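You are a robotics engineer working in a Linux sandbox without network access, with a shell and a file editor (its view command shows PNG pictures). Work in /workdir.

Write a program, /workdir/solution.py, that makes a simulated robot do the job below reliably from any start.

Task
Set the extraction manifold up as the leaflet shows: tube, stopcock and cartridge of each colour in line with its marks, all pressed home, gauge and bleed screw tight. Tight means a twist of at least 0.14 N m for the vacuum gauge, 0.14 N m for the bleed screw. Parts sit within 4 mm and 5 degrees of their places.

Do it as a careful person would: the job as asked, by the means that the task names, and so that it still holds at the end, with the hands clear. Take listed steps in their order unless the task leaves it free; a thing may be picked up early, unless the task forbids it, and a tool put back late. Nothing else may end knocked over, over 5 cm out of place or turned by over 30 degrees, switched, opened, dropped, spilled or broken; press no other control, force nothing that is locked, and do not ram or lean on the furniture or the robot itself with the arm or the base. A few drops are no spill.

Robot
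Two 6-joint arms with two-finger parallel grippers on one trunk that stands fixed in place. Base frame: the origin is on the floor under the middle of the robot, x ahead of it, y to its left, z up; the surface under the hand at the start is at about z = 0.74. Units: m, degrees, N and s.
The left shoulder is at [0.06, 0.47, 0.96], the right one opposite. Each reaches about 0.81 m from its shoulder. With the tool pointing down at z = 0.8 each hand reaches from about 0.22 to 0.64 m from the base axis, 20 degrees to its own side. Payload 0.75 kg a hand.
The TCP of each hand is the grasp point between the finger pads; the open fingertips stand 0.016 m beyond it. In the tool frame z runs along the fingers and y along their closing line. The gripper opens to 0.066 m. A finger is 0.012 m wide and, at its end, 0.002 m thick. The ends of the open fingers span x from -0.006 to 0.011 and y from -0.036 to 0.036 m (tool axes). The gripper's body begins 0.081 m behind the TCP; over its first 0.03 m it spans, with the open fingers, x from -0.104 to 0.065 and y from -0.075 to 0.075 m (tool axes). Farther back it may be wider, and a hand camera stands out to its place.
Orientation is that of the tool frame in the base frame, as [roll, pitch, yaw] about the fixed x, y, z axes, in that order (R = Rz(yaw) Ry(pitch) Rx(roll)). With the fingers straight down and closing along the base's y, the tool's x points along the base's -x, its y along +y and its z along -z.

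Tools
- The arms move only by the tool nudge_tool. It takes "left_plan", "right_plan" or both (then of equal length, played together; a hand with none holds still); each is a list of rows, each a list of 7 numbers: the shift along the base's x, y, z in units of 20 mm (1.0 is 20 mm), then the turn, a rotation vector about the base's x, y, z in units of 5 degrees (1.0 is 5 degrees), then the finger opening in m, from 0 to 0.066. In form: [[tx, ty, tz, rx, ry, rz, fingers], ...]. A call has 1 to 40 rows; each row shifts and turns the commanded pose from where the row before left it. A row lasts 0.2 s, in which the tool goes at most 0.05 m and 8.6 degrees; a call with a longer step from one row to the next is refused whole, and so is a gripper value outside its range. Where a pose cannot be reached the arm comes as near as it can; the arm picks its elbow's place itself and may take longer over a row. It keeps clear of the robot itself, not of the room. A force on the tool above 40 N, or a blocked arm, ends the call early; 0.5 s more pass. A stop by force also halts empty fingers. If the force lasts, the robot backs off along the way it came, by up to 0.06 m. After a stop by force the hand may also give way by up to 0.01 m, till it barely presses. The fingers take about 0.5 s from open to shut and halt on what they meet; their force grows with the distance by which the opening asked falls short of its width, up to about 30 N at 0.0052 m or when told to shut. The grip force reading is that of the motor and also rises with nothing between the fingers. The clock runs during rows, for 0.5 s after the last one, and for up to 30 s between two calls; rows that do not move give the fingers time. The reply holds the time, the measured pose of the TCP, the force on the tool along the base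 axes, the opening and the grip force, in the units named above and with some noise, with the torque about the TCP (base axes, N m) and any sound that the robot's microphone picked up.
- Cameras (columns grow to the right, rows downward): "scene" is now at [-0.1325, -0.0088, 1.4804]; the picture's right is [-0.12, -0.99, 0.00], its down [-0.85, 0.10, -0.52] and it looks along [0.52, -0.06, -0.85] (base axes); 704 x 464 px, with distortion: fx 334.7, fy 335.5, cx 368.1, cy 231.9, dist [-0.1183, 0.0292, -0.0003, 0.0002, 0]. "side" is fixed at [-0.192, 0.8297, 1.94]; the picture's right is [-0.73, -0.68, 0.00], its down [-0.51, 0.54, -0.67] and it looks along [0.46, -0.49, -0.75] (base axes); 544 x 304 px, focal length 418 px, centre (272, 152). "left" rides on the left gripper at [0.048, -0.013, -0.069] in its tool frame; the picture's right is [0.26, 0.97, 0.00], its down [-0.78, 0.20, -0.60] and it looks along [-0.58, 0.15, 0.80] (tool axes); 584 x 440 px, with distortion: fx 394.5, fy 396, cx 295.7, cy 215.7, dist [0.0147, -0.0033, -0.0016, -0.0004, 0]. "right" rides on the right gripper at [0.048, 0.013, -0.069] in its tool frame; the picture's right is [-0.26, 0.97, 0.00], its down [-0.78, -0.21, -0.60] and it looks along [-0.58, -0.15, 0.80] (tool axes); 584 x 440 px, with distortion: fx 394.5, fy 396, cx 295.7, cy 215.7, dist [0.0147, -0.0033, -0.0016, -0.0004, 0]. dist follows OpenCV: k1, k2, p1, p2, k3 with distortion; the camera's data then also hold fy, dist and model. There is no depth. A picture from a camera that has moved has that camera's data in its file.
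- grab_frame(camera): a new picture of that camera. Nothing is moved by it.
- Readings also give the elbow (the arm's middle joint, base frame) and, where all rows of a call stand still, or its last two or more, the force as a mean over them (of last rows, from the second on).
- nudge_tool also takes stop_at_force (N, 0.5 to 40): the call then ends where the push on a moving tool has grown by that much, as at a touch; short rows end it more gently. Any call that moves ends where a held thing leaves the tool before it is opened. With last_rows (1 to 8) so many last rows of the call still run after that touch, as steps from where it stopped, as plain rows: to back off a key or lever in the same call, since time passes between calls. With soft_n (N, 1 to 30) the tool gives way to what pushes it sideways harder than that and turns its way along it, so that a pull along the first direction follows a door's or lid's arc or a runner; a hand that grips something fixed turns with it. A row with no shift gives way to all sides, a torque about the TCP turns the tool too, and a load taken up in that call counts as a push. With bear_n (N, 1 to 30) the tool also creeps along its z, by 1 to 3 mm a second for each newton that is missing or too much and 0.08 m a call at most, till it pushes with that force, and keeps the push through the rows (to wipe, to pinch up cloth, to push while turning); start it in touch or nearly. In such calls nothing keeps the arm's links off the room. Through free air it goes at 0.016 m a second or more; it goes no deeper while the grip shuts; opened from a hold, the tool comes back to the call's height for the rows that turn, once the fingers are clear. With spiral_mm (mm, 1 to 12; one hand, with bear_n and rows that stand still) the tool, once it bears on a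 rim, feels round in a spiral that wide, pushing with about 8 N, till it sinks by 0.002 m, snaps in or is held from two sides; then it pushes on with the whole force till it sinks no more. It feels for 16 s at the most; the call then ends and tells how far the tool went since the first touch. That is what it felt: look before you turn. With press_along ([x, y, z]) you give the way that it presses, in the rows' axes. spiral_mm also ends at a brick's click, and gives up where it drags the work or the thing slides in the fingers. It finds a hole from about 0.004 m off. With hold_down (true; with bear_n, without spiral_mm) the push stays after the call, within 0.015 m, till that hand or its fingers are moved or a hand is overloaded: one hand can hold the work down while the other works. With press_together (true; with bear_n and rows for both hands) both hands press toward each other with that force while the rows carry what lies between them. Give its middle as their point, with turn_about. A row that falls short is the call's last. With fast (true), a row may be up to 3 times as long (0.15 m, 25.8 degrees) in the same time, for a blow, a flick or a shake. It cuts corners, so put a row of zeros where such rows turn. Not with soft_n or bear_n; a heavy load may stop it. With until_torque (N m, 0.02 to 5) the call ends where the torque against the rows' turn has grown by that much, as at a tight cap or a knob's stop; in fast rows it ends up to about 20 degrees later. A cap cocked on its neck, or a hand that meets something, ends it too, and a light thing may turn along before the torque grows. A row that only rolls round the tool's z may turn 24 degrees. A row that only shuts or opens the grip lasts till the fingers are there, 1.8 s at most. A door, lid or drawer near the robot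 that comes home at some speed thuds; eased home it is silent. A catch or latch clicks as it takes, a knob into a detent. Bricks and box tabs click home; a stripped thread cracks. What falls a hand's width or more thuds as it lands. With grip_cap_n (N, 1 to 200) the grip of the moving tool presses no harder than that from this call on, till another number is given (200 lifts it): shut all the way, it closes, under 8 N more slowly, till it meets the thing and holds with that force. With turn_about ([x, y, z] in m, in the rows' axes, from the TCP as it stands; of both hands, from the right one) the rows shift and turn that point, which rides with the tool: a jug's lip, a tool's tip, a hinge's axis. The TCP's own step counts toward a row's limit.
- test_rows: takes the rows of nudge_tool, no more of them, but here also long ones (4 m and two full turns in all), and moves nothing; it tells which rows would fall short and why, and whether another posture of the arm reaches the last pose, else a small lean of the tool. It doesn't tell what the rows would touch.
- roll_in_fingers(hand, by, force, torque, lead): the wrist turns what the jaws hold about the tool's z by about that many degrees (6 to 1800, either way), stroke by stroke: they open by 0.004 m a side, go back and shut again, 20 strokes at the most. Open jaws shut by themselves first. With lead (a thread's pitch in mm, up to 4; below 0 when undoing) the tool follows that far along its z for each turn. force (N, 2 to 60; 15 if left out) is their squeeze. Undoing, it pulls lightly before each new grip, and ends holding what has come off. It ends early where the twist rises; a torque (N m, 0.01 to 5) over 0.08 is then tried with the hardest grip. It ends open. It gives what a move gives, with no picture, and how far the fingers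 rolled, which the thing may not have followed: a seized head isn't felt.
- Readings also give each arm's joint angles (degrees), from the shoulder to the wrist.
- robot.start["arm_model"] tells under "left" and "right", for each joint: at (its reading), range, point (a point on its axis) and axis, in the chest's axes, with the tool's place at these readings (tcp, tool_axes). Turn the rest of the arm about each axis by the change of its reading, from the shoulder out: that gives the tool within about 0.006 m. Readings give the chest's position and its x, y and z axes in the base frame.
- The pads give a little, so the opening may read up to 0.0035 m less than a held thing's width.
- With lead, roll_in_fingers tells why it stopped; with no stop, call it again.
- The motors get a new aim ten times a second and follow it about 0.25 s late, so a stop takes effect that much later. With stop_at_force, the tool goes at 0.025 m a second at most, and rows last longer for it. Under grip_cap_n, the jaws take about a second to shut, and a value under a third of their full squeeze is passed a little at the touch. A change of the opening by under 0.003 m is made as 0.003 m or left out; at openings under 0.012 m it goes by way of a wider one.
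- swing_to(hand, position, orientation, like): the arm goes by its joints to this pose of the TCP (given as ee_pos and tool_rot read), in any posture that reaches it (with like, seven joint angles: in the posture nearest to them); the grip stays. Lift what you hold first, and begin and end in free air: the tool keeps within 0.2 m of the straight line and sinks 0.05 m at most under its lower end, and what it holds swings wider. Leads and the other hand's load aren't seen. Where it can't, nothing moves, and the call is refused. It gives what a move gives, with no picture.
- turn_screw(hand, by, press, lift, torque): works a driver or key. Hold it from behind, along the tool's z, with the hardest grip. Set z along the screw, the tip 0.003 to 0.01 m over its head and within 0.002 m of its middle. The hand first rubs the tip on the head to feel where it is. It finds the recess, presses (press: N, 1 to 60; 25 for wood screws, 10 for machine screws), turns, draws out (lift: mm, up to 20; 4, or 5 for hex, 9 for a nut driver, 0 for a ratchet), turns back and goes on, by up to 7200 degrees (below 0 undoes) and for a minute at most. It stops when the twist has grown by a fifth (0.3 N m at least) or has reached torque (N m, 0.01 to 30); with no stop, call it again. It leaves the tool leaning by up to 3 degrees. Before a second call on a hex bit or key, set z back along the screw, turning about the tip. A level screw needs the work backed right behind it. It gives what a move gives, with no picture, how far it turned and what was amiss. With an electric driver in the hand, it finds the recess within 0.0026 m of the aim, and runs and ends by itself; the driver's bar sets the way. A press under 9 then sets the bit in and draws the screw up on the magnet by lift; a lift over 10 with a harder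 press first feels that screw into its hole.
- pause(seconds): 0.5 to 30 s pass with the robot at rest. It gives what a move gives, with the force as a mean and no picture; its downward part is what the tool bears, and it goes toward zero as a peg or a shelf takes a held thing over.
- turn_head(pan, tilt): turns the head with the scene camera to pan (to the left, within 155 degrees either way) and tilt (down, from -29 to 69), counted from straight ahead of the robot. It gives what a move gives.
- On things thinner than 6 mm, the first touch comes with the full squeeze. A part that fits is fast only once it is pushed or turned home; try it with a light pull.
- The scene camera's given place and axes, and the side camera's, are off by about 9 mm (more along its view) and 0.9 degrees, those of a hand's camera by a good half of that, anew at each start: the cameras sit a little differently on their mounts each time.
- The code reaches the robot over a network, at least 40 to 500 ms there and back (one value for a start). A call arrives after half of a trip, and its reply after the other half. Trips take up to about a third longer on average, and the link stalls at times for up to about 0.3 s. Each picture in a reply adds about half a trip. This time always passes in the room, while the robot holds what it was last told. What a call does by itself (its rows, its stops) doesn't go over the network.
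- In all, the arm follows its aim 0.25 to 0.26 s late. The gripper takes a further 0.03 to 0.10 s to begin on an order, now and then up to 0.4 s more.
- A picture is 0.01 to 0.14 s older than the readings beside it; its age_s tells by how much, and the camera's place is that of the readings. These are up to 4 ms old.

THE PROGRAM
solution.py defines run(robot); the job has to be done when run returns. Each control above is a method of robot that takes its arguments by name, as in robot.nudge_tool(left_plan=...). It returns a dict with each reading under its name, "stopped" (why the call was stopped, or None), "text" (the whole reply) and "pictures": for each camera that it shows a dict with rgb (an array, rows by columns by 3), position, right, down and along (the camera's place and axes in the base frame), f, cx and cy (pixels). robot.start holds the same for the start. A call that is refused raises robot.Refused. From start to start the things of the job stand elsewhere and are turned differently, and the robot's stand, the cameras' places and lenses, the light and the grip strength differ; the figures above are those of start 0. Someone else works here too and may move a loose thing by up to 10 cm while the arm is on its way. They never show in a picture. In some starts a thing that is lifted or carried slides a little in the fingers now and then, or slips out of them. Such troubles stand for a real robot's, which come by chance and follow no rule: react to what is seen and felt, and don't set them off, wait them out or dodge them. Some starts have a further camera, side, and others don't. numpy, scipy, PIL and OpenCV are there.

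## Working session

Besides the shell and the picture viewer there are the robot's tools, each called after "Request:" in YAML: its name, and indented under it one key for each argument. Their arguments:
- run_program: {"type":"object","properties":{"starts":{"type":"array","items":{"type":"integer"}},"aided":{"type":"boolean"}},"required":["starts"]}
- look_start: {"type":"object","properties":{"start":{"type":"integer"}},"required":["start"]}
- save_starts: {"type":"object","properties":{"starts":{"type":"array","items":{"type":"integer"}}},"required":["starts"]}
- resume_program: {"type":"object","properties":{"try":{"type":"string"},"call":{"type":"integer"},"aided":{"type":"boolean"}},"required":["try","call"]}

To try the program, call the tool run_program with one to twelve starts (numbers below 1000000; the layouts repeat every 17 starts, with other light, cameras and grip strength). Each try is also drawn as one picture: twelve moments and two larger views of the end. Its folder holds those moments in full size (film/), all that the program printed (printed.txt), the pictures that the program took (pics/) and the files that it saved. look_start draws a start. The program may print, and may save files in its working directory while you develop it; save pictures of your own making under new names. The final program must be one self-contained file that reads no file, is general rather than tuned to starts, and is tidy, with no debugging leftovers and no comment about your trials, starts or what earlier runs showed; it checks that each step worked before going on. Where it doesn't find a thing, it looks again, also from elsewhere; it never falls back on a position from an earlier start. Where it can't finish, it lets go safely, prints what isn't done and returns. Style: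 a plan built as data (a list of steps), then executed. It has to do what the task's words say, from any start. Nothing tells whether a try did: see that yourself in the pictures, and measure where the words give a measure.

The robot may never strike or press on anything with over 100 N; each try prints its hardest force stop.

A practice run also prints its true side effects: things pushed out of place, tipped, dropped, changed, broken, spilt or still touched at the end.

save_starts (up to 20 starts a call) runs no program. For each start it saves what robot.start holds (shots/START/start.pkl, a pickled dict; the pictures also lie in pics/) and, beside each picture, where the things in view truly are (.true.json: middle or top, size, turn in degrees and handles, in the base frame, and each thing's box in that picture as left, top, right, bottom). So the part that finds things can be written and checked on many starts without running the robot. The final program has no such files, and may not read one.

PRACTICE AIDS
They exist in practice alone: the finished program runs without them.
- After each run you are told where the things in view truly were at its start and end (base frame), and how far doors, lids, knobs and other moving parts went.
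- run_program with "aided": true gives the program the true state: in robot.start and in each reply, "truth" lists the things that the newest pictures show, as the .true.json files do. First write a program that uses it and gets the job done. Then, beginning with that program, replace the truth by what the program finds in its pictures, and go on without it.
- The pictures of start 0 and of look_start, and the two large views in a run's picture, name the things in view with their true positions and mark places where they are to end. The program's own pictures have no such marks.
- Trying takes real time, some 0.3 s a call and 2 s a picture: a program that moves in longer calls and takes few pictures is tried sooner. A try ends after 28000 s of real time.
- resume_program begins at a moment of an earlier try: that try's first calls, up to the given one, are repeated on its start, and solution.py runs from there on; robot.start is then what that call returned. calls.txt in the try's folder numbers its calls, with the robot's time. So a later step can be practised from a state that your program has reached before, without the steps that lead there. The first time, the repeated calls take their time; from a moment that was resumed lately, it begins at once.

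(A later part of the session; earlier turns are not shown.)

```bash
cd /workdir/dev; cat p1_base.py p2_solids.py p3_vision.py
```

```text
"""Sets up a vacuum extraction manifold with a two-armed robot.

The arms are soft and their readings are only roughly true, so every grasp and every insertion
is steered by the hand's own camera: solid models of the parts are fitted to the edges in its
pictures. The scene camera supplies a map of the bench, which is used to plan the grasps and to
slide the tank to where the working arm reaches it.
"""
from collections import namedtuple

import cv2
import numpy as np
from scipy.optimize import least_squares, linear_sum_assignment
from scipy.spatial import ConvexHull
from scipy.spatial.transform import Rotation

MM = 0.001
BENCH = 0.74
UP = np.array([0.0, 0.0, 1.0])
COLOURS = ("red", "yellow", "green", "blue", "purple")


class Trouble(Exception):
    """A step could not be done."""


class Lost(Trouble):
    """A thing is not where the map has it."""

    def __init__(self, thing):
        super().__init__(f"the {thing.name} was not found")
        self.thing = thing


# ----------------------------------------------------------------------------------------------
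# Poses: 4 x 4 matrices, metres and degrees
# ----------------------------------------------------------------------------------------------

def turn(vector):
    return cv2.Rodrigues(np.asarray(vector, float))[0]


def turn_vector(matrix):
    return Rotation.from_matrix(matrix).as_rotvec()


def pose(place=(0, 0, 0), rotation=None):
    result = np.eye(4)
    result[:3, 3] = place
    if rotation is not None:
        result[:3, :3] = rotation
    return result


def planar(x, y, yaw, z=0.0):
    return pose((x, y, z), turn(UP * np.radians(yaw)))


def lift(height):
    return pose(UP * height)


def inverse(frame):
    rotation = frame[:3, :3].T
    return pose(-rotation @ frame[:3, 3], rotation)


def apply(frame, points):
    return np.asarray(points, float) @ frame[:3, :3].T + frame[:3, 3]


def yaw_of(frame):
    return np.degrees(np.arctan2(frame[1, 0], frame[0, 0]))


def lean_of(frame):
    return np.degrees(np.arccos(np.clip(frame[2, 2], -1, 1)))


def wrap(angle):
    return (angle + 180) % 360 - 180


def unit(vectors):
    return vectors / (np.linalg.norm(vectors, axis=-1, keepdims=True) + 1e-12)


def tool_pose(place, heading, tilt=0.0):
    """The tool pointing down, then leant by tilt so that it points toward the heading."""
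    leant = turn((0, -np.radians(tilt), 0)) @ np.diag([-1.0, 1.0, -1.0])
    return pose(place, turn(UP * np.radians(heading)) @ leant)


# ----------------------------------------------------------------------------------------------
# Solid models
# ----------------------------------------------------------------------------------------------

# How each material looks, as a multiple of the bench's red, green and blue, and how opaque it is.
LOOKS = {
    "white": (1.20, 1.27, 1.42, 1.0),
    "grey": (0.60, 0.63, 0.70, 1.0),
    "dark": (0.41, 0.45, 0.54, 1.0),
    "black": (0.22, 0.23, 0.27, 1.0),
    "finger": (0.16, 0.17, 0.19, 1.0),
    "brass": (0.80, 0.62, 0.17, 1.0),
    "clear": (0.62, 0.68, 0.78, 0.65),
    "glass": (0.62, 0.82, 0.85, 0.14),
    "glass edges": (1.0, 1.0, 1.0, 0.0),
    "red": (1.10, 0.38, 0.40, 1.0),
    "yellow": (1.30, 1.18, 0.40, 1.0),
    "green": (0.42, 0.88, 0.60, 1.0),
    "blue": (0.42, 0.65, 1.38, 1.0),
    "purple": (0.72, 0.52, 1.18, 1.0),
}
SIDE_LIGHT = np.array([0.56, 0.53, 0.48])
EDGE_SPACING = 1.25 * MM


class Hull:
    """A convex solid with flat faces. trust tells how far a fit may rely on its edges."""

    def __init__(self, corners, look, trust=1.0):
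        self.corners, self.look, self.trust = np.array(corners, float) * MM, look, trust
        hull = ConvexHull(self.corners)
        self.planes = hull.equations[np.unique(hull.equations.round(5), axis=0, return_index=True)[1]]
        self.lines = sorted(
            tuple(sorted(set(hull.simplices[face]) & set(hull.simplices[other])))
            for face, others in enumerate(hull.neighbors) for other in others
            if face < other and hull.equations[face, :3] @ hull.equations[other, :3] < 0.95)

    def edges(self):
        points, tangents = [], []
        for first, second in self.lines:
            start, span = self.corners[first], self.corners[second] - self.corners[first]
            count = int(np.linalg.norm(span) / EDGE_SPACING - 0.33)
            points.append(start + np.outer((np.arange(count) + 1) / (count + 1), span))
            tangents.append(np.tile(unit(span), (count, 1)))
        return np.vstack(points), np.vstack(tangents)


class Cylinder:
    """An upright cylinder; one of no height is a printed disc or the mouth of a hole."""

    def __init__(self, x, y, diameter, bottom, top, look, trust=1.0):
        self.flat = top == bottom
        top += 0.05 * self.flat
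        self.shape = np.array([x, y, diameter / 2, bottom, top]) * MM
        self.look, self.trust = look, trust
        x, y, radius = x * MM, y * MM, diameter / 2 * MM
        self.corners = np.array([(x + radius * np.cos(a), y + radius * np.sin(a), z * MM)
                                 for a in np.arange(8) * np.pi / 4 for z in (bottom, top)])

    def edges(self):
        x, y, radius, bottom, top = self.shape
        count = 24 if radius > 5.3 * MM else 12
        angles = np.arange(count) * 2 * np.pi / count
        outward = np.column_stack([np.cos(angles), np.sin(angles), 0 * angles])
        heights = (top,) if self.flat else (bottom, top)
        return (np.vstack([(x, y, z) + radius * outward for z in heights]),
                np.vstack([np.cross(UP, outward)] * len(heights)))

    def outline(self, eye):
        """Points on the two lines that bound the cylinder as seen from the eye."""
        x, y, radius, bottom, top = self.shape
        count = int((top - bottom) / (1.5 * MM) - 0.33)
        toward = np.arctan2(eye[1] - y, eye[0] - x)
        spread = np.arccos(min(1.0, radius / (np.hypot(eye[0] - x, eye[1] - y) + 1e-9)))
        return np.array([(x + radius * np.cos(a), y + radius * np.sin(a), z)
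                         for a in (toward - spread, toward + spread)
                         for z in np.linspace(bottom, top, max(count, 0) + 2)[1:-1]]).reshape(-1, 3)


def box(xs, ys, zs, look, trust=1.0):
    """A box between the given limits in mm; a single number stands for a width about zero."""
    xs, ys, zs = [(-v / 2, v / 2) if np.isscalar(v) else v for v in (xs, ys, zs)]
    return Hull([(x, y, z) for x in xs for y in ys for z in zs], look, trust)


class Model:
    """Solids that are fixed to one another."""

    def __init__(self, solids):
        self.solids = solids
        self.rounds = [s for s in solids if isinstance(s, Cylinder)]
        hulls = [s for s in solids if isinstance(s, Hull)]
        self.shapes = np.array([s.shape for s in self.rounds]).reshape(-1, 5)
        most = max([len(s.planes) for s in hulls], default=1)
        self.planes = np.array([np.resize(s.planes, (most, 4)) for s in hulls]).reshape(-1, most, 4)
        self.looks = np.array([LOOKS[s.look] for s in self.rounds + hulls])
        self.corners = np.vstack([s.corners for s in solids])
        self.fixed_edges = [(*s.edges(), s) for s in solids if s.trust]

    def edges(self, eye):
        """Points, tangents, trust and glassiness of all edges that may show from the eye."""
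        found = list(self.fixed_edges)
        for solid in self.rounds:
            if solid.trust:
                points = solid.outline(eye)
                found.append((points, np.tile(UP, (len(points), 1)), solid))
        counts = [len(f[0]) for f in found]
        return (np.vstack([f[0] for f in found]), np.vstack([f[1] for f in found]),
                np.repeat([f[2].trust for f in found], counts),
                np.repeat([f[2].look.startswith("glass") for f in found], counts))

    def gap(self, points):
        """How far each point is from the nearest solid, at least."""
        sideways = np.linalg.norm(points[:, None, :2] - self.shapes[:, :2], axis=2) - self.shapes[:, 2]
        rounds = np.maximum(sideways, np.maximum(self.shapes[:, 3] - points[:, 2:], points[:, 2:] - self.shapes[:, 4]))
        hulls = (self.planes[..., :3] @ points.T + self.planes[..., 3:]).max(1).T
        return np.hstack([rounds, hulls]).min(1)

    def hits(self, eye, rays):
        """Distance to each solid along each ray (infinite for a miss), and whether it is hit from above."""
        with np.errstate(divide="ignore", invalid="ignore"):
            offset = eye[:2] - self.shapes[:, :2]
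            flat = (rays[:, :2] ** 2).sum(1)[:, None] + 1e-12
            half = rays[:, :2] @ offset.T
            root = np.sqrt(half ** 2 - flat * ((offset ** 2).sum(1) - self.shapes[:, 2] ** 2))
            low, high = [(self.shapes[:, k] - eye[2]) / rays[:, 2:] for k in (3, 4)]
            side, cap = (-half - root) / flat, np.minimum(low, high)
            enter, leave = np.maximum(side, cap), np.minimum((-half + root) / flat, np.maximum(low, high))
            round_hits = np.where((enter < leave) & (enter > 0), enter, np.inf)
            round_tops = (cap > side) & (rays[:, 2:] < 0)
            slope = (rays @ self.planes[..., :3].reshape(-1, 3).T).reshape(len(rays), *self.planes.shape[:2])
            reach = -(self.planes[..., :3] @ eye + self.planes[..., 3]) / slope
            entries = np.where(slope < 0, reach, -np.inf)
            enter, leave = entries.max(2), np.where(slope > 0, reach, np.inf).min(2)
            hull_hits = np.where((enter < leave) & (enter > 0), enter, np.inf)
            hull_tops = self.planes[np.arange(len(self.planes)), entries.argmax(2), 2] > 0.8
        return np.hstack([round_hits, hull_hits]), np.hstack([round_tops, hull_tops])


def trace(scene, eye, rays, reach=None):
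    """The colour that each ray meets in a scene of (model, pose) pairs, and how much light gets
    as far as reach."""
    distances, tops, looks = [], [], []
    for model, frame in scene:
        distance, top = model.hits(apply(inverse(frame), eye), rays @ frame[:3, :3])
        met = np.isfinite(distance).any(0)
        distances.append(distance[:, met])
        tops.append(top[:, met])
        looks.append(model.looks[met])
    distances, tops, looks = np.hstack(distances), np.hstack(tops), np.vstack(looks)
    order = np.argsort(distances, 1)[:, :9]
    distances, tops = np.take_along_axis(distances, order, 1), np.take_along_axis(tops, order, 1)
    opacity = looks[order, 3] * np.isfinite(distances)
    colours = looks[order, :3] * np.where((tops | (opacity < 1))[..., None], 1.0, SIDE_LIGHT)
    through = np.cumprod(np.column_stack([np.ones(len(rays)), 1 - opacity]), 1)
    colour = (colours * (opacity * through[:, :-1])[..., None]).sum(1) + through[:, -1:]
    if reach is None:
        return colour
    return colour, np.prod(1 - opacity * (distances < reach[:, None] - 0.4 * MM), 1)


# ----------------------------------------------------------------------------------------------
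# Pictures, and fitting models to them
# ----------------------------------------------------------------------------------------------

def tones(colours):
    """Brightness, green against red and blue against green, as logarithms."""
    logs = np.log(np.maximum(colours, 0) + 0.08)
    return np.stack([np.log(np.maximum(colours.mean(-1), 0) + 0.08),
                     logs[..., 1] - logs[..., 0], logs[..., 2] - logs[..., 1]], -1)


def bench_colour(pixels):
    """The commonest warm, bright colour among the pixels."""
    pixels = pixels.reshape(-1, 3)
    level = pixels.mean(1)
    pixels = pixels[(level > 0.55 * np.percentile(level, 90)) & (pixels.max(1) < 252)] + 1
    casts = np.log(pixels[:, 1:] / pixels[:, :2])
    counts, reds, blues = np.histogram2d(*casts.T, bins=100, range=[(-0.6, 0.4)] * 2)
    counts = cv2.GaussianBlur(counts, (0, 0), 1.2)
    peaks = np.argwhere((counts == cv2.dilate(counts, np.ones((5, 5)))) & (counts > 0.25 * counts.max()))
    red, blue = peaks[np.argmin(peaks.sum(1))]
    near = np.hypot(casts[:, 0] - reds[red] - 0.005, casts[:, 1] - blues[blue] - 0.005) < 0.03
    return np.median(pixels[near], 0)


class Picture:
    """A picture with its lens and the camera's pose; colours are multiples of the bench's."""

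    def __init__(self, data, frame=None, bench=None):
        axes = np.column_stack([data["right"], data["down"], data["along"]])
        self.frame = pose(data["position"], Rotation.from_matrix(axes).as_matrix()) if frame is None else frame
        self.focal = np.array([data["f"], data.get("fy", data["f"])])
        self.centre = np.array([data["cx"], data["cy"]])
        self.distortion = np.array(data.get("dist", np.zeros(5)), float)
        rgb = np.asarray(data["rgb"], np.float32)
        self.size = np.array(rgb.shape[1::-1])
        small = cv2.blur(rgb, (3, 3))[::3, ::3].reshape(-1, 3)
        self.bench = bench_colour(small) if bench is None else bench
        ratios = small / self.bench
        bare = (np.abs(tones(ratios)[:, 1:]).max(1) < 0.035) & (ratios.mean(1) > 0.5)
        level = np.median(ratios[bare]) if bare.mean() > 0.04 else np.percentile(ratios.mean(1), 90) / 1.1
        self.colours = (rgb / (self.bench * level)).astype(np.float32)

    @property
    def eye(self):
        return self.frame[:3, 3]

    def project(self, points):
        """Pixels of points; those behind or far beside the camera land far outside the picture."""
        seen = (points - self.eye) @ self.frame[:3, :3]
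        depth = np.maximum(seen[..., 2], 1e-6)
        x, y = np.clip(seen[..., 0] / depth, -9, 9), np.clip(seen[..., 1] / depth, -9, 9)
        k1, k2, p1, p2, k3 = self.distortion
        square = np.minimum(x * x + y * y, 2.5)
        radial = 1 + square * (k1 + square * (k2 + square * k3))
        bent = np.stack([x * radial + 2 * p1 * x * y + p2 * (square + 2 * x * x),
                         y * radial + 2 * p2 * x * y + p1 * (square + 2 * y * y)], -1)
        return bent * self.focal + self.centre - 0.5

    def rays(self, pixels):
        lens = np.array([[self.focal[0], 0, self.centre[0]], [0, self.focal[1], self.centre[1]], [0, 0, 1]])
        flat = cv2.undistortPoints(np.asarray(pixels, float).reshape(-1, 1, 2) + 0.5, lens, self.distortion)
        return unit(np.column_stack([flat[:, 0], np.ones(len(flat))])) @ self.frame[:3, :3].T

    def shows(self, pixels, margin=0):
        return ((pixels > margin) & (pixels < self.size - 1 - margin)).all(-1)

    def sample(self, pixels, image=None):
        pixels = pixels.astype(np.float32)
        return cv2.remap(self.colours if image is None else image, pixels[..., 0], pixels[..., 1],
                         cv2.INTER_LINEAR, borderMode=cv2.BORDER_REPLICATE)


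class Matches:
    """The edges of a model that should show in a picture, and where they are found in it."""

    def __init__(self, picture, model, frame, others, search):
        self.picture = picture
        points, tangents, trust, glass = model.edges(apply(inverse(frame), picture.eye))
        placed = apply(frame, points)
        pixels = picture.project(placed)
        along = picture.project(placed + tangents @ frame[:3, :3].T * MM) - pixels
        scale = np.linalg.norm(along, axis=1)
        stride = np.ceil(4.0 / (scale * EDGE_SPACING / MM + 1e-6)).clip(1, 99).astype(int)
        index = np.flatnonzero(picture.shows(pixels, 5) & (np.arange(len(points)) % stride == 0))
        self.count = 0
        if len(index):
            index, sides = self._showing(index, placed, pixels, unit(along), glass, [(model, frame)] + others)
            self.count = len(index)
        self.index, self.points, self.trust = index, points[index], trust[index]
        self.normals = unit(along[index]) @ np.array([[0.0, 1.0], [-1.0, 0.0]])
        self.pixels = pixels[index]
        self.shifts = self.steps = np.zeros((0, 2 * search + 1))
        if self.count:
            self.shifts, self.steps = self._search(sides, glass[index], search)

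    def _showing(self, index, placed, pixels, along, glass, scene):
        """Keeps the edge points that are in sight and have a clear, lone step of colour."""
        picture = self.picture
        away = placed[index] - picture.eye
        reach = np.linalg.norm(away, axis=1)
        index = index[trace(scene, picture.eye, away / reach[:, None], reach)[1] > 0.4]
        if not len(index):
            return index, None
        normals = along[index] @ np.array([[0.0, 1.0], [-1.0, 0.0]])
        probes = pixels[index, None] + np.array([-2.2, -0.5, 0.5, 2.2])[:, None] * normals[:, None]
        sides = tones(trace(scene, picture.eye, picture.rays(probes))).reshape(-1, 4, 3)
        weights = np.array([1.0, 4.0, 3.0])
        step = np.linalg.norm((sides[:, 2] - sides[:, 1]) * weights, axis=1)
        clutter = sum(np.linalg.norm((sides[:, a] - sides[:, b]) * weights, axis=1) for a, b in ((0, 1), (2, 3)))
        keep = (step > np.where(glass[index], 0.08, 0.12)) & (clutter < 0.4 * step)
        return index[keep], sides[keep, 1:3]

    def _search(self, sides, glass, search):
        """The steps of colour along each normal: where they lie, and how like the expected one they are."""
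        offsets = np.arange(-search - 4, search + 5)
        along = self.normals @ np.array([[0.0, 1.0], [-1.0, 0.0]])
        line = self.pixels[:, None] + offsets[:, None] * self.normals[:, None]
        spread = np.where(glass, 2.0, 1.0)[:, None, None] * along[:, None]
        profile = np.mean([self.picture.sample(line + k * spread) for k in (-1.5, -0.5, 0.5, 1.5)], 0)
        profile = cv2.sepFilter2D(profile, -1, np.array([0.25, 0.5, 0.25]), np.ones(1))
        shades, expected = tones(profile), sides[:, 1] - sides[:, 0]
        tint = cv2.sepFilter2D(shades[..., 1], -1, np.array([-1.0, -1.0, 0, 1.0, 1.0]), np.ones(1))
        strength = np.where(glass[:, None], (tint * np.sign(expected[:, 1:2]))[:, 1:-1],
                            np.linalg.norm(profile[:, 2:] - profile[:, :-2], axis=2))[:, 2:-2]
        before, peak, after = strength[:, :-2], strength[:, 1:-1], strength[:, 2:]
        left, right = shades[:, 2:-6], shades[:, 6:-2]
        size = np.linalg.norm(expected[:, 1:], axis=1, keepdims=True)
        grain = 0.02 * (np.exp(-sides[..., 0].min(1, keepdims=True)) - 0.8)
        slack = np.column_stack([0.22 + 0.4 * np.abs(expected[:, 0]),
                                 0.02 + 0.4 * size + grain, 0.03 + 0.4 * size + grain])
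        cost = (((right - left - 0.85 * expected[:, None]) / slack[:, None]) ** 2).sum(2)
        for seen, side in ((left, sides[:, 0]), (right, sides[:, 1])):
            vivid = np.linalg.norm(side[:, 1:], axis=1, keepdims=True)
            slack = np.array([0.6, 0.05, 0.07]) + np.array([0, 0.45, 0.45]) * (vivid + 0.3 * size + 2 * grain)
            cost += np.minimum((((seen - side[:, None]) / slack[:, None]) ** 2).sum(2), 5)
        faint = np.where(glass, 0.03, 0.05)[:, None]
        quality = np.exp(-cost / 6) * np.maximum(peak, 0) ** 2 / (peak ** 2 + faint ** 2)
        quality *= (peak >= before) & (peak > after)
        within = (0.5 * (after - before) / np.maximum(2 * peak - before - after, 1e-6)).clip(-0.5, 0.5)
        return offsets[4:-4] + within, quality

    def predict(self, frame):
        """How many pixels each edge shifts along its normal if the model stands at frame."""
        return ((self.picture.project(apply(frame, self.points)) - self.pixels) * self.normals).sum(1)


class Fit:
    """The pose of a model that best explains the edges in a picture with other things in it.

    The pose may leave the guess by about slack = (mm along x, y, z, degrees about x, y, z), in the
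    model's axes and about the pivot. Edges are searched for within fewer and fewer pixels.
    """

    def __init__(self, picture, model, others, guess, slack, pivot=(0, 0, 0), searches=(24, 8, 4)):
        self.guess, self.pivot = guess, np.asarray(pivot, float)
        self.stiffness = np.diag(1 / np.r_[np.array(slack[:3]) * MM, np.radians(slack[3:])] ** 2)
        self.change = np.zeros(6)
        for search in searches:
            self.matches = Matches(picture, model, self.frame, others, search)
            if search > 6 and self.matches.steps.any():
                self._vote(search)
            for tolerance in np.geomspace(1.0 + search / 6, 0.7 + search / 16, 4):
                self._improve(tolerance)
        self._judge()

    def _moved(self, change):
        rotation = turn(change[3:])
        return self.guess @ pose(self.pivot + change[:3] - rotation @ self.pivot, rotation)

    @property
    def frame(self):
        return self._moved(self.change)

    def _linearise(self):
        shifts = self.matches.predict(self.frame)
        moved = [self.matches.predict(self._moved(self.change + 1e-6 * axis)) for axis in np.eye(6)]
        return shifts, (np.column_stack(moved) - shifts[:, None]) / 1e-6

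    def _nearest(self, shifts, tolerance):
        """For each edge, how far the likeliest step lies from it, and how good that step is."""
        errors = shifts[:, None] - self.matches.shifts
        best = np.argmax(self.matches.steps / (1 + (errors / (2 * tolerance)) ** 2), 1)[:, None]
        return np.take_along_axis(errors, best, 1)[:, 0], np.take_along_axis(self.matches.steps, best, 1)[:, 0]

    def _vote(self, search):
        """Draws poses from handfuls of steps and takes the one that the most telling edges agree with."""
        slopes, steps, trust = self._linearise()[1], self.matches.steps, self.matches.trust
        spread = np.linalg.inv(slopes.T @ (slopes * trust[:, None]) / 4 + self.stiffness)
        say = np.sqrt(((slopes @ spread) * slopes).sum(1)) * trust
        chances = (steps ** 2 * say[:, None]).ravel()
        drawn = np.random.default_rng(0).choice(chances.size, (1500, 8), p=chances / chances.sum())
        chosen, shifts = slopes[drawn // steps.shape[1]], self.matches.shifts.ravel()[drawn][..., None]
        across = chosen.transpose(0, 2, 1) / 2
        changes = np.linalg.solve(across @ chosen + self.stiffness,
                                  across @ shifts - (self.stiffness @ self.change)[:, None])[..., 0]
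        changes[0] = 0
        width = 0.8 + search / 16
        near = cv2.GaussianBlur(steps, (0, 0), width, sigmaY=0.01, borderType=cv2.BORDER_CONSTANT) * 2.5 * width
        near = np.pad(np.minimum(near, steps.max(1, keepdims=True)), ((0, 0), (1, 1)))
        columns = np.rint(changes @ slopes.T).astype(int).clip(-search - 1, search + 1) + search + 1
        strain = (((self.change + changes) @ self.stiffness) * (self.change + changes)).sum(1)
        self.change = self.change + changes[np.argmax(near[np.arange(len(say)), columns] @ say / say.sum() - 0.004 * strain)]

    def _improve(self, tolerance):
        shifts, slopes = self._linearise()
        errors, quality = self._nearest(shifts, tolerance)
        weights = quality * self.matches.trust / (1 + (errors / tolerance) ** 2) ** 2 / (2 * tolerance) ** 2
        self.information = slopes.T @ (slopes * weights[:, None]) + self.stiffness
        self.change = self.change - np.linalg.solve(
            self.information, slopes.T @ (weights * errors) + self.stiffness @ self.change)

    def _judge(self):
        """support is the share of the expected edges that are where the model puts them, weakest the
        same for the direction with the least of it, and doubt how far the pivot may be off."""
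        shifts, slopes = self._linearise()
        errors, quality = self._nearest(shifts, 1.0)
        trust = self.matches.trust
        agreed = trust * (np.abs(errors) < 1.5) * (quality > 0.12)
        expected, found = [slopes.T @ (slopes * share[:, None]) / 20 + self.stiffness for share in (trust, agreed)]
        self.support = agreed.sum() / (trust.sum() + 5)
        self.weakest = min(np.linalg.eigvals(np.linalg.solve(expected, found)).real.min(), self.support)
        self.doubt = np.sqrt(np.trace(np.linalg.inv(self.information)[:3, :3]))


def ramp(values, start, end):
    return np.clip((values - start) / (end - start), 0, 1)


def kinds_in(picture):
    """For each kind of surface, how much each pixel looks like it (0 to 1)."""
    shades = tones(cv2.GaussianBlur(picture.colours, (0, 0), 0.7))
    level, green, blue = np.exp(shades[..., 0]) - 0.08, shades[..., 1], shades[..., 2]
    neutral = tones(np.array(LOOKS["white"][:3]))[1:] / 2
    cast = shades[..., 1:] - neutral
    vivid = ramp(np.linalg.norm(cast, axis=2), 0.15, 0.45) * ramp(level, 0.16, 0.26)
    kinds = {}
    for name in COLOURS:
        kinds[name] = vivid * ramp(unit(cast) @ unit(tones(np.array(LOOKS[name][:3]))[1:] - neutral), 0.72, 0.9)
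    kinds["vivid"] = np.max([kinds[name] for name in COLOURS], 0)
    kinds["dark"] = ramp(level, 0.7, 0.5) * (1 - vivid)
    kinds["white"] = ramp(blue, 0.04, 0.09) * ramp(level, 0.75, 0.95) * (1 - vivid)
    kinds["tinted"] = ramp(green, 0.012, 0.04) * ramp(level, 0.6, 0.75) * ramp(blue - green, 0.04, 0.01) * (1 - vivid)
    kinds["bench"] = ramp(green, 0.04, 0.02) * ramp(blue, 0.08, 0.04) * ramp(level, 0.55, 0.7) * (1 - vivid)
    return {name: image.astype(np.float32) for name, image in kinds.items()}


def search_bench(picture, kinds, probes, centre, reach, yaws, cell, wanted=3, base=BENCH):
    """The likeliest poses, with scores, of a thing that stands within reach = (x, y) of the centre.

    Probes are (x, y, z in mm, kind of surface, weight) in the thing's own axes.
    """
    margin = int(np.ceil(max(np.hypot(p[0], p[1]) for p in probes) * MM / cell)) + 1
    counts = [int(r / cell) for r in reach]
    xs, ys = [c + np.arange(-n - margin, n + margin + 1) * cell for c, n in zip(centre, counts)]
    grid = np.stack(np.meshgrid(xs, ys, indexing="ij"), -1)
    layers = {}
    for height in {p[2] for p in probes}:
        pixels = picture.project(np.dstack([grid, np.full(grid.shape[:2], base + height * MM)]))
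        for kind in {p[3] for p in probes if p[2] == height}:
            layers[height, kind] = picture.sample(pixels, kinds[kind]) * picture.shows(pixels)
    scores = np.zeros((len(yaws), 2 * counts[0] + 1, 2 * counts[1] + 1), np.float32)
    offsets = np.array([p[:3] for p in probes]) * MM
    for score, yaw in zip(scores, yaws):
        for (i, j, _), probe in zip(np.rint(apply(planar(0, 0, yaw), offsets) / cell).astype(int) + margin, probes):
            score += probe[4] * layers[probe[2], probe[3]][i:i + score.shape[0], j:j + score.shape[1]]
    scores /= sum(p[4] for p in probes if p[4] > 0)
    best = scores.max(0)
    found = []
    for _ in range(wanted):
        i, j = np.unravel_index(best.argmax(), best.shape)
        found.append((best[i, j], planar(xs[i + margin], ys[j + margin], yaws[scores[:, i, j].argmax()], base)))
        cv2.circle(best, (int(j), int(i)), int(0.025 / cell), -9, -1)
    return found


def fingers(opening):
    """Both fingers in the tool's axes."""
    solids = []
    for side in (1, -1):
        inner = opening / MM / 2 - 0.1
        tip = [(x, side * (inner + y), 16) for x in (-1.5, 8.5) for y in (0, 1.7)]
        knee = [(x, side * (inner + y), -29) for x in (-17.6, 17.6) for y in (4.45, 21.3)]
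        root = [(x, side * (inner + y), z) for x, z in ((-19, -29), (19, -27), (30, -37), (30, -60), (-28, -60))
                for y in (4, 26)]
        solids += [Hull(tip + knee, "finger"), Hull(root, "finger", 0)]
    return Model(solids)
```

```bash
cd /workdir/dev; cat p4_things.py p5_arm.py p6_bench.py
```

```text
# ----------------------------------------------------------------------------------------------
# The things on the bench (sizes in mm; each has its origin under its middle)
# ----------------------------------------------------------------------------------------------

Part = namedtuple("Part", "kind colour")
GAUGE, BLEED = Part("gauge", "black"), Part("bleed screw", "brass")
PORT_PITCH, RACK_PITCH, THREAD_X = 34, 37, 116
BANDS = {"tube": 62, "cartridge": 57, "stopcock": 17}
TANK_FLOOR, TANK_RIM, LID_LEGS, LID_TOP, CARRIER_TOP = 6, 95, 28, 50, 52


def part_solids(part, x=0, z=0):
    """The solids of a small part whose lowest point is at x, z."""
    def ring(diameter, bottom, top, look, trust=1.0):
        return Cylinder(x, 0, diameter, z + bottom, z + top, look, trust)

    if part.kind == "tube":
        return [ring(16, 4, 50, "clear", 0.5), ring(16, 50, 73.5, part.colour), ring(16, 73.5, 75, "clear", 0.2)]
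    if part.kind == "cartridge":
        return [ring(4, 0, 10, "clear", 0.3), ring(15.3, 12, 44, "clear", 0.5), ring(15.3, 44, 70, part.colour),
                ring(15.3, 70, 72.5, "clear", 0.2), ring(20, 72.5, 74, "clear", 0.2)]
    if part.kind == "stopcock":
        return [ring(4, 0, 8, "white", 0.3), ring(12, 8, 26, part.colour), ring(12, 26, 36, "white"),
                box((x - 1.4, x + 1.4), (-14.6, -10.7), (z + 10.4, z + 25.5), part.colour, 0.5),
                box((x - 3, x + 3), (-10.7, 0), (z + 15, z + 21), part.colour, 0)]
    if part.kind == "gauge":
        return [ring(10, 0, 17, "brass", 0), ring(40, 17, 35, "black"), ring(36, 35, 35, "white")]
    return [ring(10, 0, 17, "brass", 0), ring(25.4, 17, 29, "brass")]


class Thing:
    """Something that stands on the bench, with the small parts that it holds."""

    def __init__(self, name, size, solids, probes, walls=None):
        self.name, self.size, self.solids, self.own_probes = name, size, solids, probes
        self.walls = walls
        self.holds = {}
        self.frame = None
        self.stack = [self]
        self._models = {}

    @property
    def bulk(self):
        """What a hand must keep clear of."""
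        return self.walls or self.model

    def outline(self, margin=0.0):
        """The corners of its footprint, in its own axes."""
        half = np.array(self.size[:2]) * MM / 2 + margin
        return np.array([(x * half[0], y * half[1], 0) for x, y in ((1, 1), (-1, 1), (-1, -1), (1, -1))])

    @property
    def model(self):
        key = frozenset(self.holds.items())
        if key not in self._models:
            parts = [solid for part, seat in self.holds.items() for solid in part_solids(part, *seat)]
            self._models[key] = Model(self.solids + parts)
        return self._models[key]

    @property
    def probes(self):
        """Points of the thing, with the kind of surface that shows there."""
        marks = {kind: (height, "vivid") for kind, height in BANDS.items()}
        marks.update({"gauge": (35, "white"), "bleed screw": (27, "yellow")})
        return self.own_probes + [(x, 0, z + marks[part.kind][0], marks[part.kind][1], 2)
                                  for part, (x, z) in self.holds.items()]

    def move_to(self, frame):
        """Moves it on the map, with all that it stands on or that stands on it."""
        change = frame @ inverse(self.frame)
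        for thing in self.stack:
            thing.frame = change @ thing.frame

    def seat(self, part):
        x, z = self.holds[part]
        return pose((x * MM, 0, z * MM))


def grid(xs, ys, zs, kind, weight=1.0):
    return [(x, y, z, kind, weight) for x in xs for y in ys for z in zs]


def make_tank():
    """Each glass surface tints what lies behind it, so the tank is made of thin sheets."""
    def sheet(level):
        return level - 0.05, level

    solids = [box(279.4, 77.4, (-2, TANK_RIM), "glass edges"), box(268.4, 66, (7, TANK_RIM), "glass edges"),
              box(268.4, 66, sheet(7), "glass", 0)]
    for side in (1, -1):
        for x, y, bottom in ((139.7, 38.7, -2), (134.2, 33, 7)):
            solids += [box(2 * x, sheet(side * y), (bottom, TANK_RIM), "glass", 0),
                       box(sheet(side * x), 2 * y, (bottom, TANK_RIM), "glass", 0)]
        solids += [box(279.4, (side * 33, side * 38.7), sheet(TANK_RIM), "glass", 0),
                   box((side * 134.2, side * 139.7), 66, sheet(TANK_RIM), "glass", 0)]
    probes = grid((-132, -90, -45, 0, 45, 90, 132), (-33, 33), (8, 48, 87), "tinted")
    walls = [box(280, (side * 33, side * 39), (0, TANK_RIM), "glass", 0) for side in (1, -1)]
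    walls += [box((side * 134, side * 140), 78, (0, TANK_RIM), "glass", 0) for side in (1, -1)]
    return Thing("tank", (280, 78, TANK_RIM), solids, probes, Model(walls))


def make_carrier():
    solids = [box(265, 62, (0, 4), "white"), box(244, 38, (47, CARRIER_TOP), "white"),
              box(170, 32, (4, 20), "grey", 0)]
    solids += [Cylinder(side * 108, 0, 14, 4, 84, "white") for side in (1, -1)]
    probes = grid((-112, -88, -51, -17, 17, 51, 88, 112), (-13, 0, 13), (CARRIER_TOP,), "white", 0.4)
    probes += grid((-125, 125), (-24, 24), (4,), "white", 0.5)
    for index, colour in enumerate(COLOURS):
        x = (index - 2) * PORT_PITCH
        solids += [Cylinder(x, 0, 17.5, CARRIER_TOP, CARRIER_TOP, "grey", 0.4),
                   box((x - 9, x + 9), (-19.1, -11.5), (47, CARRIER_TOP + 0.1), colour)]
        probes += [(x, -15, CARRIER_TOP, colour, 2), (x, 0, CARRIER_TOP, "dark", 0.6)]
    return Thing("carrier", (265, 62, 84), solids, probes)


def make_lid():
    solids = [box(280, 78, (30, 38), "white"), box(279, 77, (LID_LEGS, 30), "black", 0),
              box(265, 26, (38, LID_TOP), "white"), box((132, 152), 6, (41, 47), "brass", 0)]
    solids += [Cylinder(x, y, 8, 1, LID_LEGS, "black", 0.5) for x in (-129, 129) for y in (-28, 28)]
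    solids += [Cylinder(x, 0, 11, LID_TOP, LID_TOP, "grey", 0.5) for x in (-THREAD_X, THREAD_X)]
    probes = grid((-130, -95, 95, 130), (-30, 30), (38,), "white") + grid((-51, -17, 17, 51), (0, 30), (44,), "white")
    for index, colour in enumerate(COLOURS):
        x = (index - 2) * PORT_PITCH
        solids += [Cylinder(x, -26, 16.8, 38, 38, colour), Cylinder(x, 0, 4.6, LID_TOP, LID_TOP, "dark", 0.3)]
        probes.append((x, -26, 38, colour, 3))
    return Thing("lid", (304, 78, LID_TOP), solids, probes)


def make_leaflet():
    """A board that leans back from the front edge of its footprint."""
    board = Hull([(x, y, z) for x in (-212, 212) for y, z in ((-80, 0), (80, 257), (80, 0))], "white", 0)
    probes = []
    for share in (0.04, 0.3, 0.6, 0.96):
        y, z = 160 * share - 80, round(257 * share)
        probes += grid((-200, -140, -70, 0, 70, 140, 200), (y,), (z,), "white")
        probes += grid((-226, 226), (y,), (z,), "white", -1)
    probes += grid((-200, -100, 0, 100, 200), (-92,), (0,), "white", -1)
    probes += grid((-200, -100, 0, 100, 200), (88,), (272,), "white", -1)
    return Thing("leaflet", (424, 160, 257), [board], probes)


# For each kind of rack: its length, width and height, and how high above the bench its parts stand.
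RACKS = {"tube": (190, 44, 30, 4), "cartridge": (190, 44, 34, 4), "stopcock": (190, 48, 16, 8),
         "screw": (130, 56, 18, 10)}


def make_rack(kind, colours=COLOURS):
    length, width, height, foot = RACKS[kind]
    xs, ys = np.linspace(-1, 1, 6) * (length / 2 - 6), (6 - width / 2, width / 2 - 6)
    probes = grid(xs, ys, (3, height), "dark", 0.5)
    probes += grid((-length / 2 - 12, length / 2 + 12), (0,), (height // 2,), "dark", -1)
    rack = Thing(kind + " rack", (length, width, height), [box(length, width, (0, height), "dark")], probes)
    if kind == "screw":
        rack.holds = {BLEED: (-33, foot), GAUGE: (33, foot)}
    else:
        rack.holds = {Part(kind, colour): ((index - 2) * RACK_PITCH, foot) for index, colour in enumerate(colours)}
    return rack
# ----------------------------------------------------------------------------------------------
# The arms
# ----------------------------------------------------------------------------------------------

WIDEST = 0.066
# Friction leaves each joint some play about its command, and its weight lets it sag.
PLAY = np.radians([0.15, 0.92, 0.45, 0.15, 0.30, 0.20])
SAG = np.radians([0.0, -1.17, -0.45, 0.05, 0.05, 0.0])


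def spin(axis, angle):
    return turn(np.eye(3)[axis] * angle)


def heading_of(tool):
    return np.degrees(np.arctan2(-tool[0, 1], tool[1, 1]))


class Linkage:
    """The geometry of an arm: waist, shoulder, elbow and a spherical wrist."""

    def __init__(self, start, side):
        model = start["arm_model"][side]
        points = np.array(model["point"])
        self.shoulder = np.array(start["chest position"]) + points[1]
        self.upper, self.fore, self.hand = np.linalg.norm(
            np.diff([points[1], points[3], points[5], model["tcp"]], axis=0), axis=1)
        self.crank = np.arccos((points[3] - points[1])[2] / self.upper) * np.sign(
            np.cross(UP, points[3] - points[1]) @ model["axis"][1]) - np.radians(model["at"][1])
        self.limits = np.radians(np.delete(model["range"], 2, 0))

    def tool(self, joints):
        waist = spin(2, joints[0])
        upper, fore = waist @ spin(1, joints[1] + self.crank), waist @ spin(1, joints[1] + joints[2])
        rotation = fore @ spin(2, joints[3]) @ spin(1, joints[4]) @ spin(2, joints[5])
        return pose(self.shoulder + self.upper * upper[:, 2] + self.fore * fore[:, 2] + self.hand * rotation[:, 2],
                    rotation)

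    def stretch(self, tools):
        """The wrist's distance from the shoulder, as a share of the most there can be."""
        wrists = tools[..., :3, 3] - self.hand * tools[..., :3, 2]
        return np.linalg.norm(wrists - self.shoulder, axis=-1) / (self.upper + self.fore)

    def joints(self, tool):
        x, y, z = tool[:3, 3] - self.hand * tool[:3, 2] - self.shoulder
        distance = min(np.sqrt(x * x + y * y + z * z), 0.998 * (self.upper + self.fore))
        slope = np.arctan2(np.hypot(x, y), z)
        upper = slope - np.arccos((distance ** 2 + self.upper ** 2 - self.fore ** 2) / (2 * distance * self.upper))
        fore = slope + np.arccos((distance ** 2 + self.fore ** 2 - self.upper ** 2) / (2 * distance * self.fore))
        waist = np.arctan2(y, x)
        wrist = (spin(2, waist) @ spin(1, fore)).T @ tool[:3, :3]
        return np.array([waist, upper - self.crank, fore - upper + self.crank, np.arctan2(wrist[1, 2], wrist[0, 2]),
                         np.arccos(np.clip(wrist[2, 2], -1, 1)), np.arctan2(wrist[2, 1], -wrist[2, 0])])

    def jacobian(self, joints):
        base = self.tool(joints)
        moved = [self.tool(joints + 1e-5 * axis) for axis in np.eye(6)]
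        return np.array([np.r_[m[:3, 3] - base[:3, 3], turn_vector(m[:3, :3] @ base[:3, :3].T)] for m in moved]).T / 1e-5

    def between(self, start, end, step):
        """Poses from start to end, turning the way round that the wrist allows."""
        rolled = self.joints(end) - self.joints(start)
        swing = np.degrees(rolled[0] - rolled[5])
        swing = np.radians(swing + wrap(heading_of(end) - heading_of(start) - swing))
        rest = turn_vector(spin(2, -swing) @ end[:3, :3] @ start[:3, :3].T)
        shift = end[:3, 3] - start[:3, 3]
        count = int(max(np.linalg.norm(shift), 0.27 * np.hypot(swing, np.linalg.norm(rest))) / step) + 1
        return [pose(start[:3, 3] + t * shift, spin(2, t * swing) @ turn(t * rest) @ start[:3, :3])
                for t in np.arange(1, count + 1) / count]


class Arm:
    """Moves one arm to poses as its motors read them, allowing for play and sag in its joints."""

    def __init__(self, robot, side):
        self.robot, self.side = robot, side
        self.linkage = Linkage(robot.start, side)
        self.note(robot.start)
        self.aim, self.opening = self.reading, WIDEST
        self.play, self.sag, self.way = PLAY.copy(), SAG.copy(), np.zeros(6)

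    def note(self, reply):
        rotation = Rotation.from_euler("xyz", reply[self.side + "_tool_rot"], degrees=True).as_matrix()
        self.reading = pose(reply[self.side + "_ee_pos"], rotation)
        self.joints = self.linkage.joints(self.reading)
        self.width, self.reply = reply[self.side + "_grip_width"], reply
        return reply

    def send(self, aims, **options):
        """Commands one pose after the other; returns why the robot stopped, if it did."""
        rows = []
        for aim in aims:
            shift, swing = aim[:3, 3] - self.aim[:3, 3], turn_vector(aim[:3, :3] @ self.aim[:3, :3].T)
            parts = int(max(np.linalg.norm(shift) / 0.048, np.degrees(np.linalg.norm(swing)) / 8.3)) + 1
            rows += [[*map(float, np.r_[shift / 0.02, np.degrees(swing) / 5] / parts), self.opening]] * parts
            self.aim = aim
        for first in range(0, len(rows), 40):
            reply = self.note(self.robot.nudge_tool(**{self.side + "_plan": rows[first:first + 40]}, **options))
            if reply["stopped"]:
                self.forget_aim()
                return reply["stopped"]
        return None

    def forget_aim(self):
        """After the robot has moved its command by itself, that lies somewhere within the play."""
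        self.aim, self.way = self.linkage.tool(self.joints + self.sag), np.zeros(6)

    def glide(self, *targets, step=25 * MM, free=True, **options):
        """Goes through the targets on straight lines. In free air the miss at the end is learnt from."""
        path = [self.reading]
        for target in targets:
            path += self.linkage.between(path[-1], target, step)
        began, old_way, last, aims = self.joints, self.way, self.joints, []
        for index, joints in enumerate(map(self.linkage.joints, path[1:])):
            moving = np.abs(joints - last) > np.radians(0.03)
            self.way = np.where(moving, np.sign(joints - last), self.way)
            if index == 0:
                aims.append(self.linkage.tool(last + self.sag + self.way * self.play))
            last = np.where(moving, joints, last)
            aims.append(self.linkage.tool(last + self.sag + self.way * self.play))
        stopped = self.send(aims + aims[-1:], **options)
        if free and not stopped:
            self._learn(began, last, old_way)
        return stopped

    def _learn(self, began, wanted, old_way):
        miss, asked = wanted - self.joints, np.abs(wanted - began)
        stuck = (asked > np.radians(0.06)) & (np.abs(self.joints - began) < np.radians(0.03))
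        miss = miss + stuck * self.way * 0.2 * PLAY
        turned = (self.way * old_way < 0) & (asked < np.radians(3))
        self.play = np.clip(self.play + turned * self.way * miss / 2, 0.3 * PLAY, 2.5 * PLAY)
        self.sag = self.sag + np.where(turned, miss / 2, miss)

    def miss(self, target, point=(0, 0, 0)):
        """How far a point of the tool is from where the target puts it; a degree counts as a millimetre."""
        swing = np.degrees(np.linalg.norm(turn_vector(target[:3, :3] @ self.reading[:3, :3].T)))
        return max(np.linalg.norm(apply(target, point) - apply(self.reading, point)), swing * MM)

    def reach(self, *targets, within=1.5 * MM, step=25 * MM, point=(0, 0, 0)):
        """Glides through the targets and corrects until the last one is met."""
        for attempt in range(6):
            if attempt and self.miss(targets[-1], point) < within:
                break
            stopped = self.glide(*(targets[-1:] if attempt else targets), step=step)
            if stopped:
                raise Trouble(f"the {self.side} arm was stopped: {stopped}")

    def grip(self, opening, **options):
        self.opening = float(np.clip(opening, 0, WIDEST))
        self.send([self.aim], **options)
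# ----------------------------------------------------------------------------------------------
# The map of the bench
# ----------------------------------------------------------------------------------------------

MAP_CENTRE, MAP_REACH, MAP_CELL = np.array([0.5, 0.0]), np.array([0.4, 0.75]), 5 * MM


def silhouette(picture, thing, grow):
    """The pixels that a thing may cover."""
    pixels = picture.project(apply(thing.frame, thing.model.corners)).clip(-2000, 2000)
    mask = np.zeros(picture.colours.shape[:2], np.uint8)
    cv2.fillConvexPoly(mask, cv2.convexHull(np.rint(pixels).astype(np.int32)), 1)
    return cv2.dilate(mask, np.ones((2 * grow + 1, 2 * grow + 1))) > 0


class Bench:
    """Where the things stand, and where the bench is bare."""

    def __init__(self, robot):
        self.robot = robot
        self.tank, self.carrier, self.lid, self.leaflet = make_tank(), make_carrier(), make_lid(), make_leaflet()
        self.racks = [make_rack(kind) for kind in RACKS]
        self.bare = None

    @property
    def things(self):
        return [self.tank, self.carrier, self.lid, *self.racks, self.leaflet]

    def survey(self):
        """Finds all things in the scene camera's picture; returns those that it doesn't find."""
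        picture = Picture(self.robot.grab_frame(camera="scene")["pictures"]["scene"])
        kinds = kinds_in(picture)
        bare, missing = kinds["bench"].copy(), []
        for group in ([self.lid], [self.tank], [self.carrier], list(self.racks), [self.leaflet]):
            while group:
                (score, frame), thing = max(((self._search(picture, kinds, t), t) for t in group), key=lambda f: f[0][0])
                group.remove(thing)
                thing.frame, thing.score = frame, score
                if score < 0.3:
                    missing.append(thing)
                elif thing is not self.leaflet:
                    bare[silhouette(picture, thing, 3)] = 1
                    for image in kinds.values():
                        image[silhouette(picture, thing, 0)] = 0
        xs, ys = [np.arange(c - r, c + r, MAP_CELL) for c, r in zip(MAP_CENTRE, MAP_REACH)]
        pixels = picture.project(np.stack(np.meshgrid(xs, ys, [BENCH], indexing="ij"), -1)[:, :, 0])
        self.bare = cv2.medianBlur(((picture.sample(pixels, bare) > 0.5) & picture.shows(pixels)).astype(np.uint8), 3)
        return missing

    def _search(self, picture, kinds, thing):
        if thing is self.leaflet:
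            return search_bench(picture, kinds, thing.probes, (0.8, 0), (0.2, 0.4), np.arange(-120, -59, 3), 6 * MM, 1)[0]
        yaws = np.arange(0, 360, 4) if thing in (self.lid, self.carrier) else np.arange(-180, 0, 4)
        score, frame = search_bench(picture, kinds, thing.probes, (0.48, 0), (0.3, 0.58), yaws, 4 * MM, 1)[0]
        return search_bench(picture, kinds, thing.probes, frame[:2, 3], (0.01, 0.01),
                            yaw_of(frame) + np.arange(-5, 6), 1.5 * MM, 1)[0]
```

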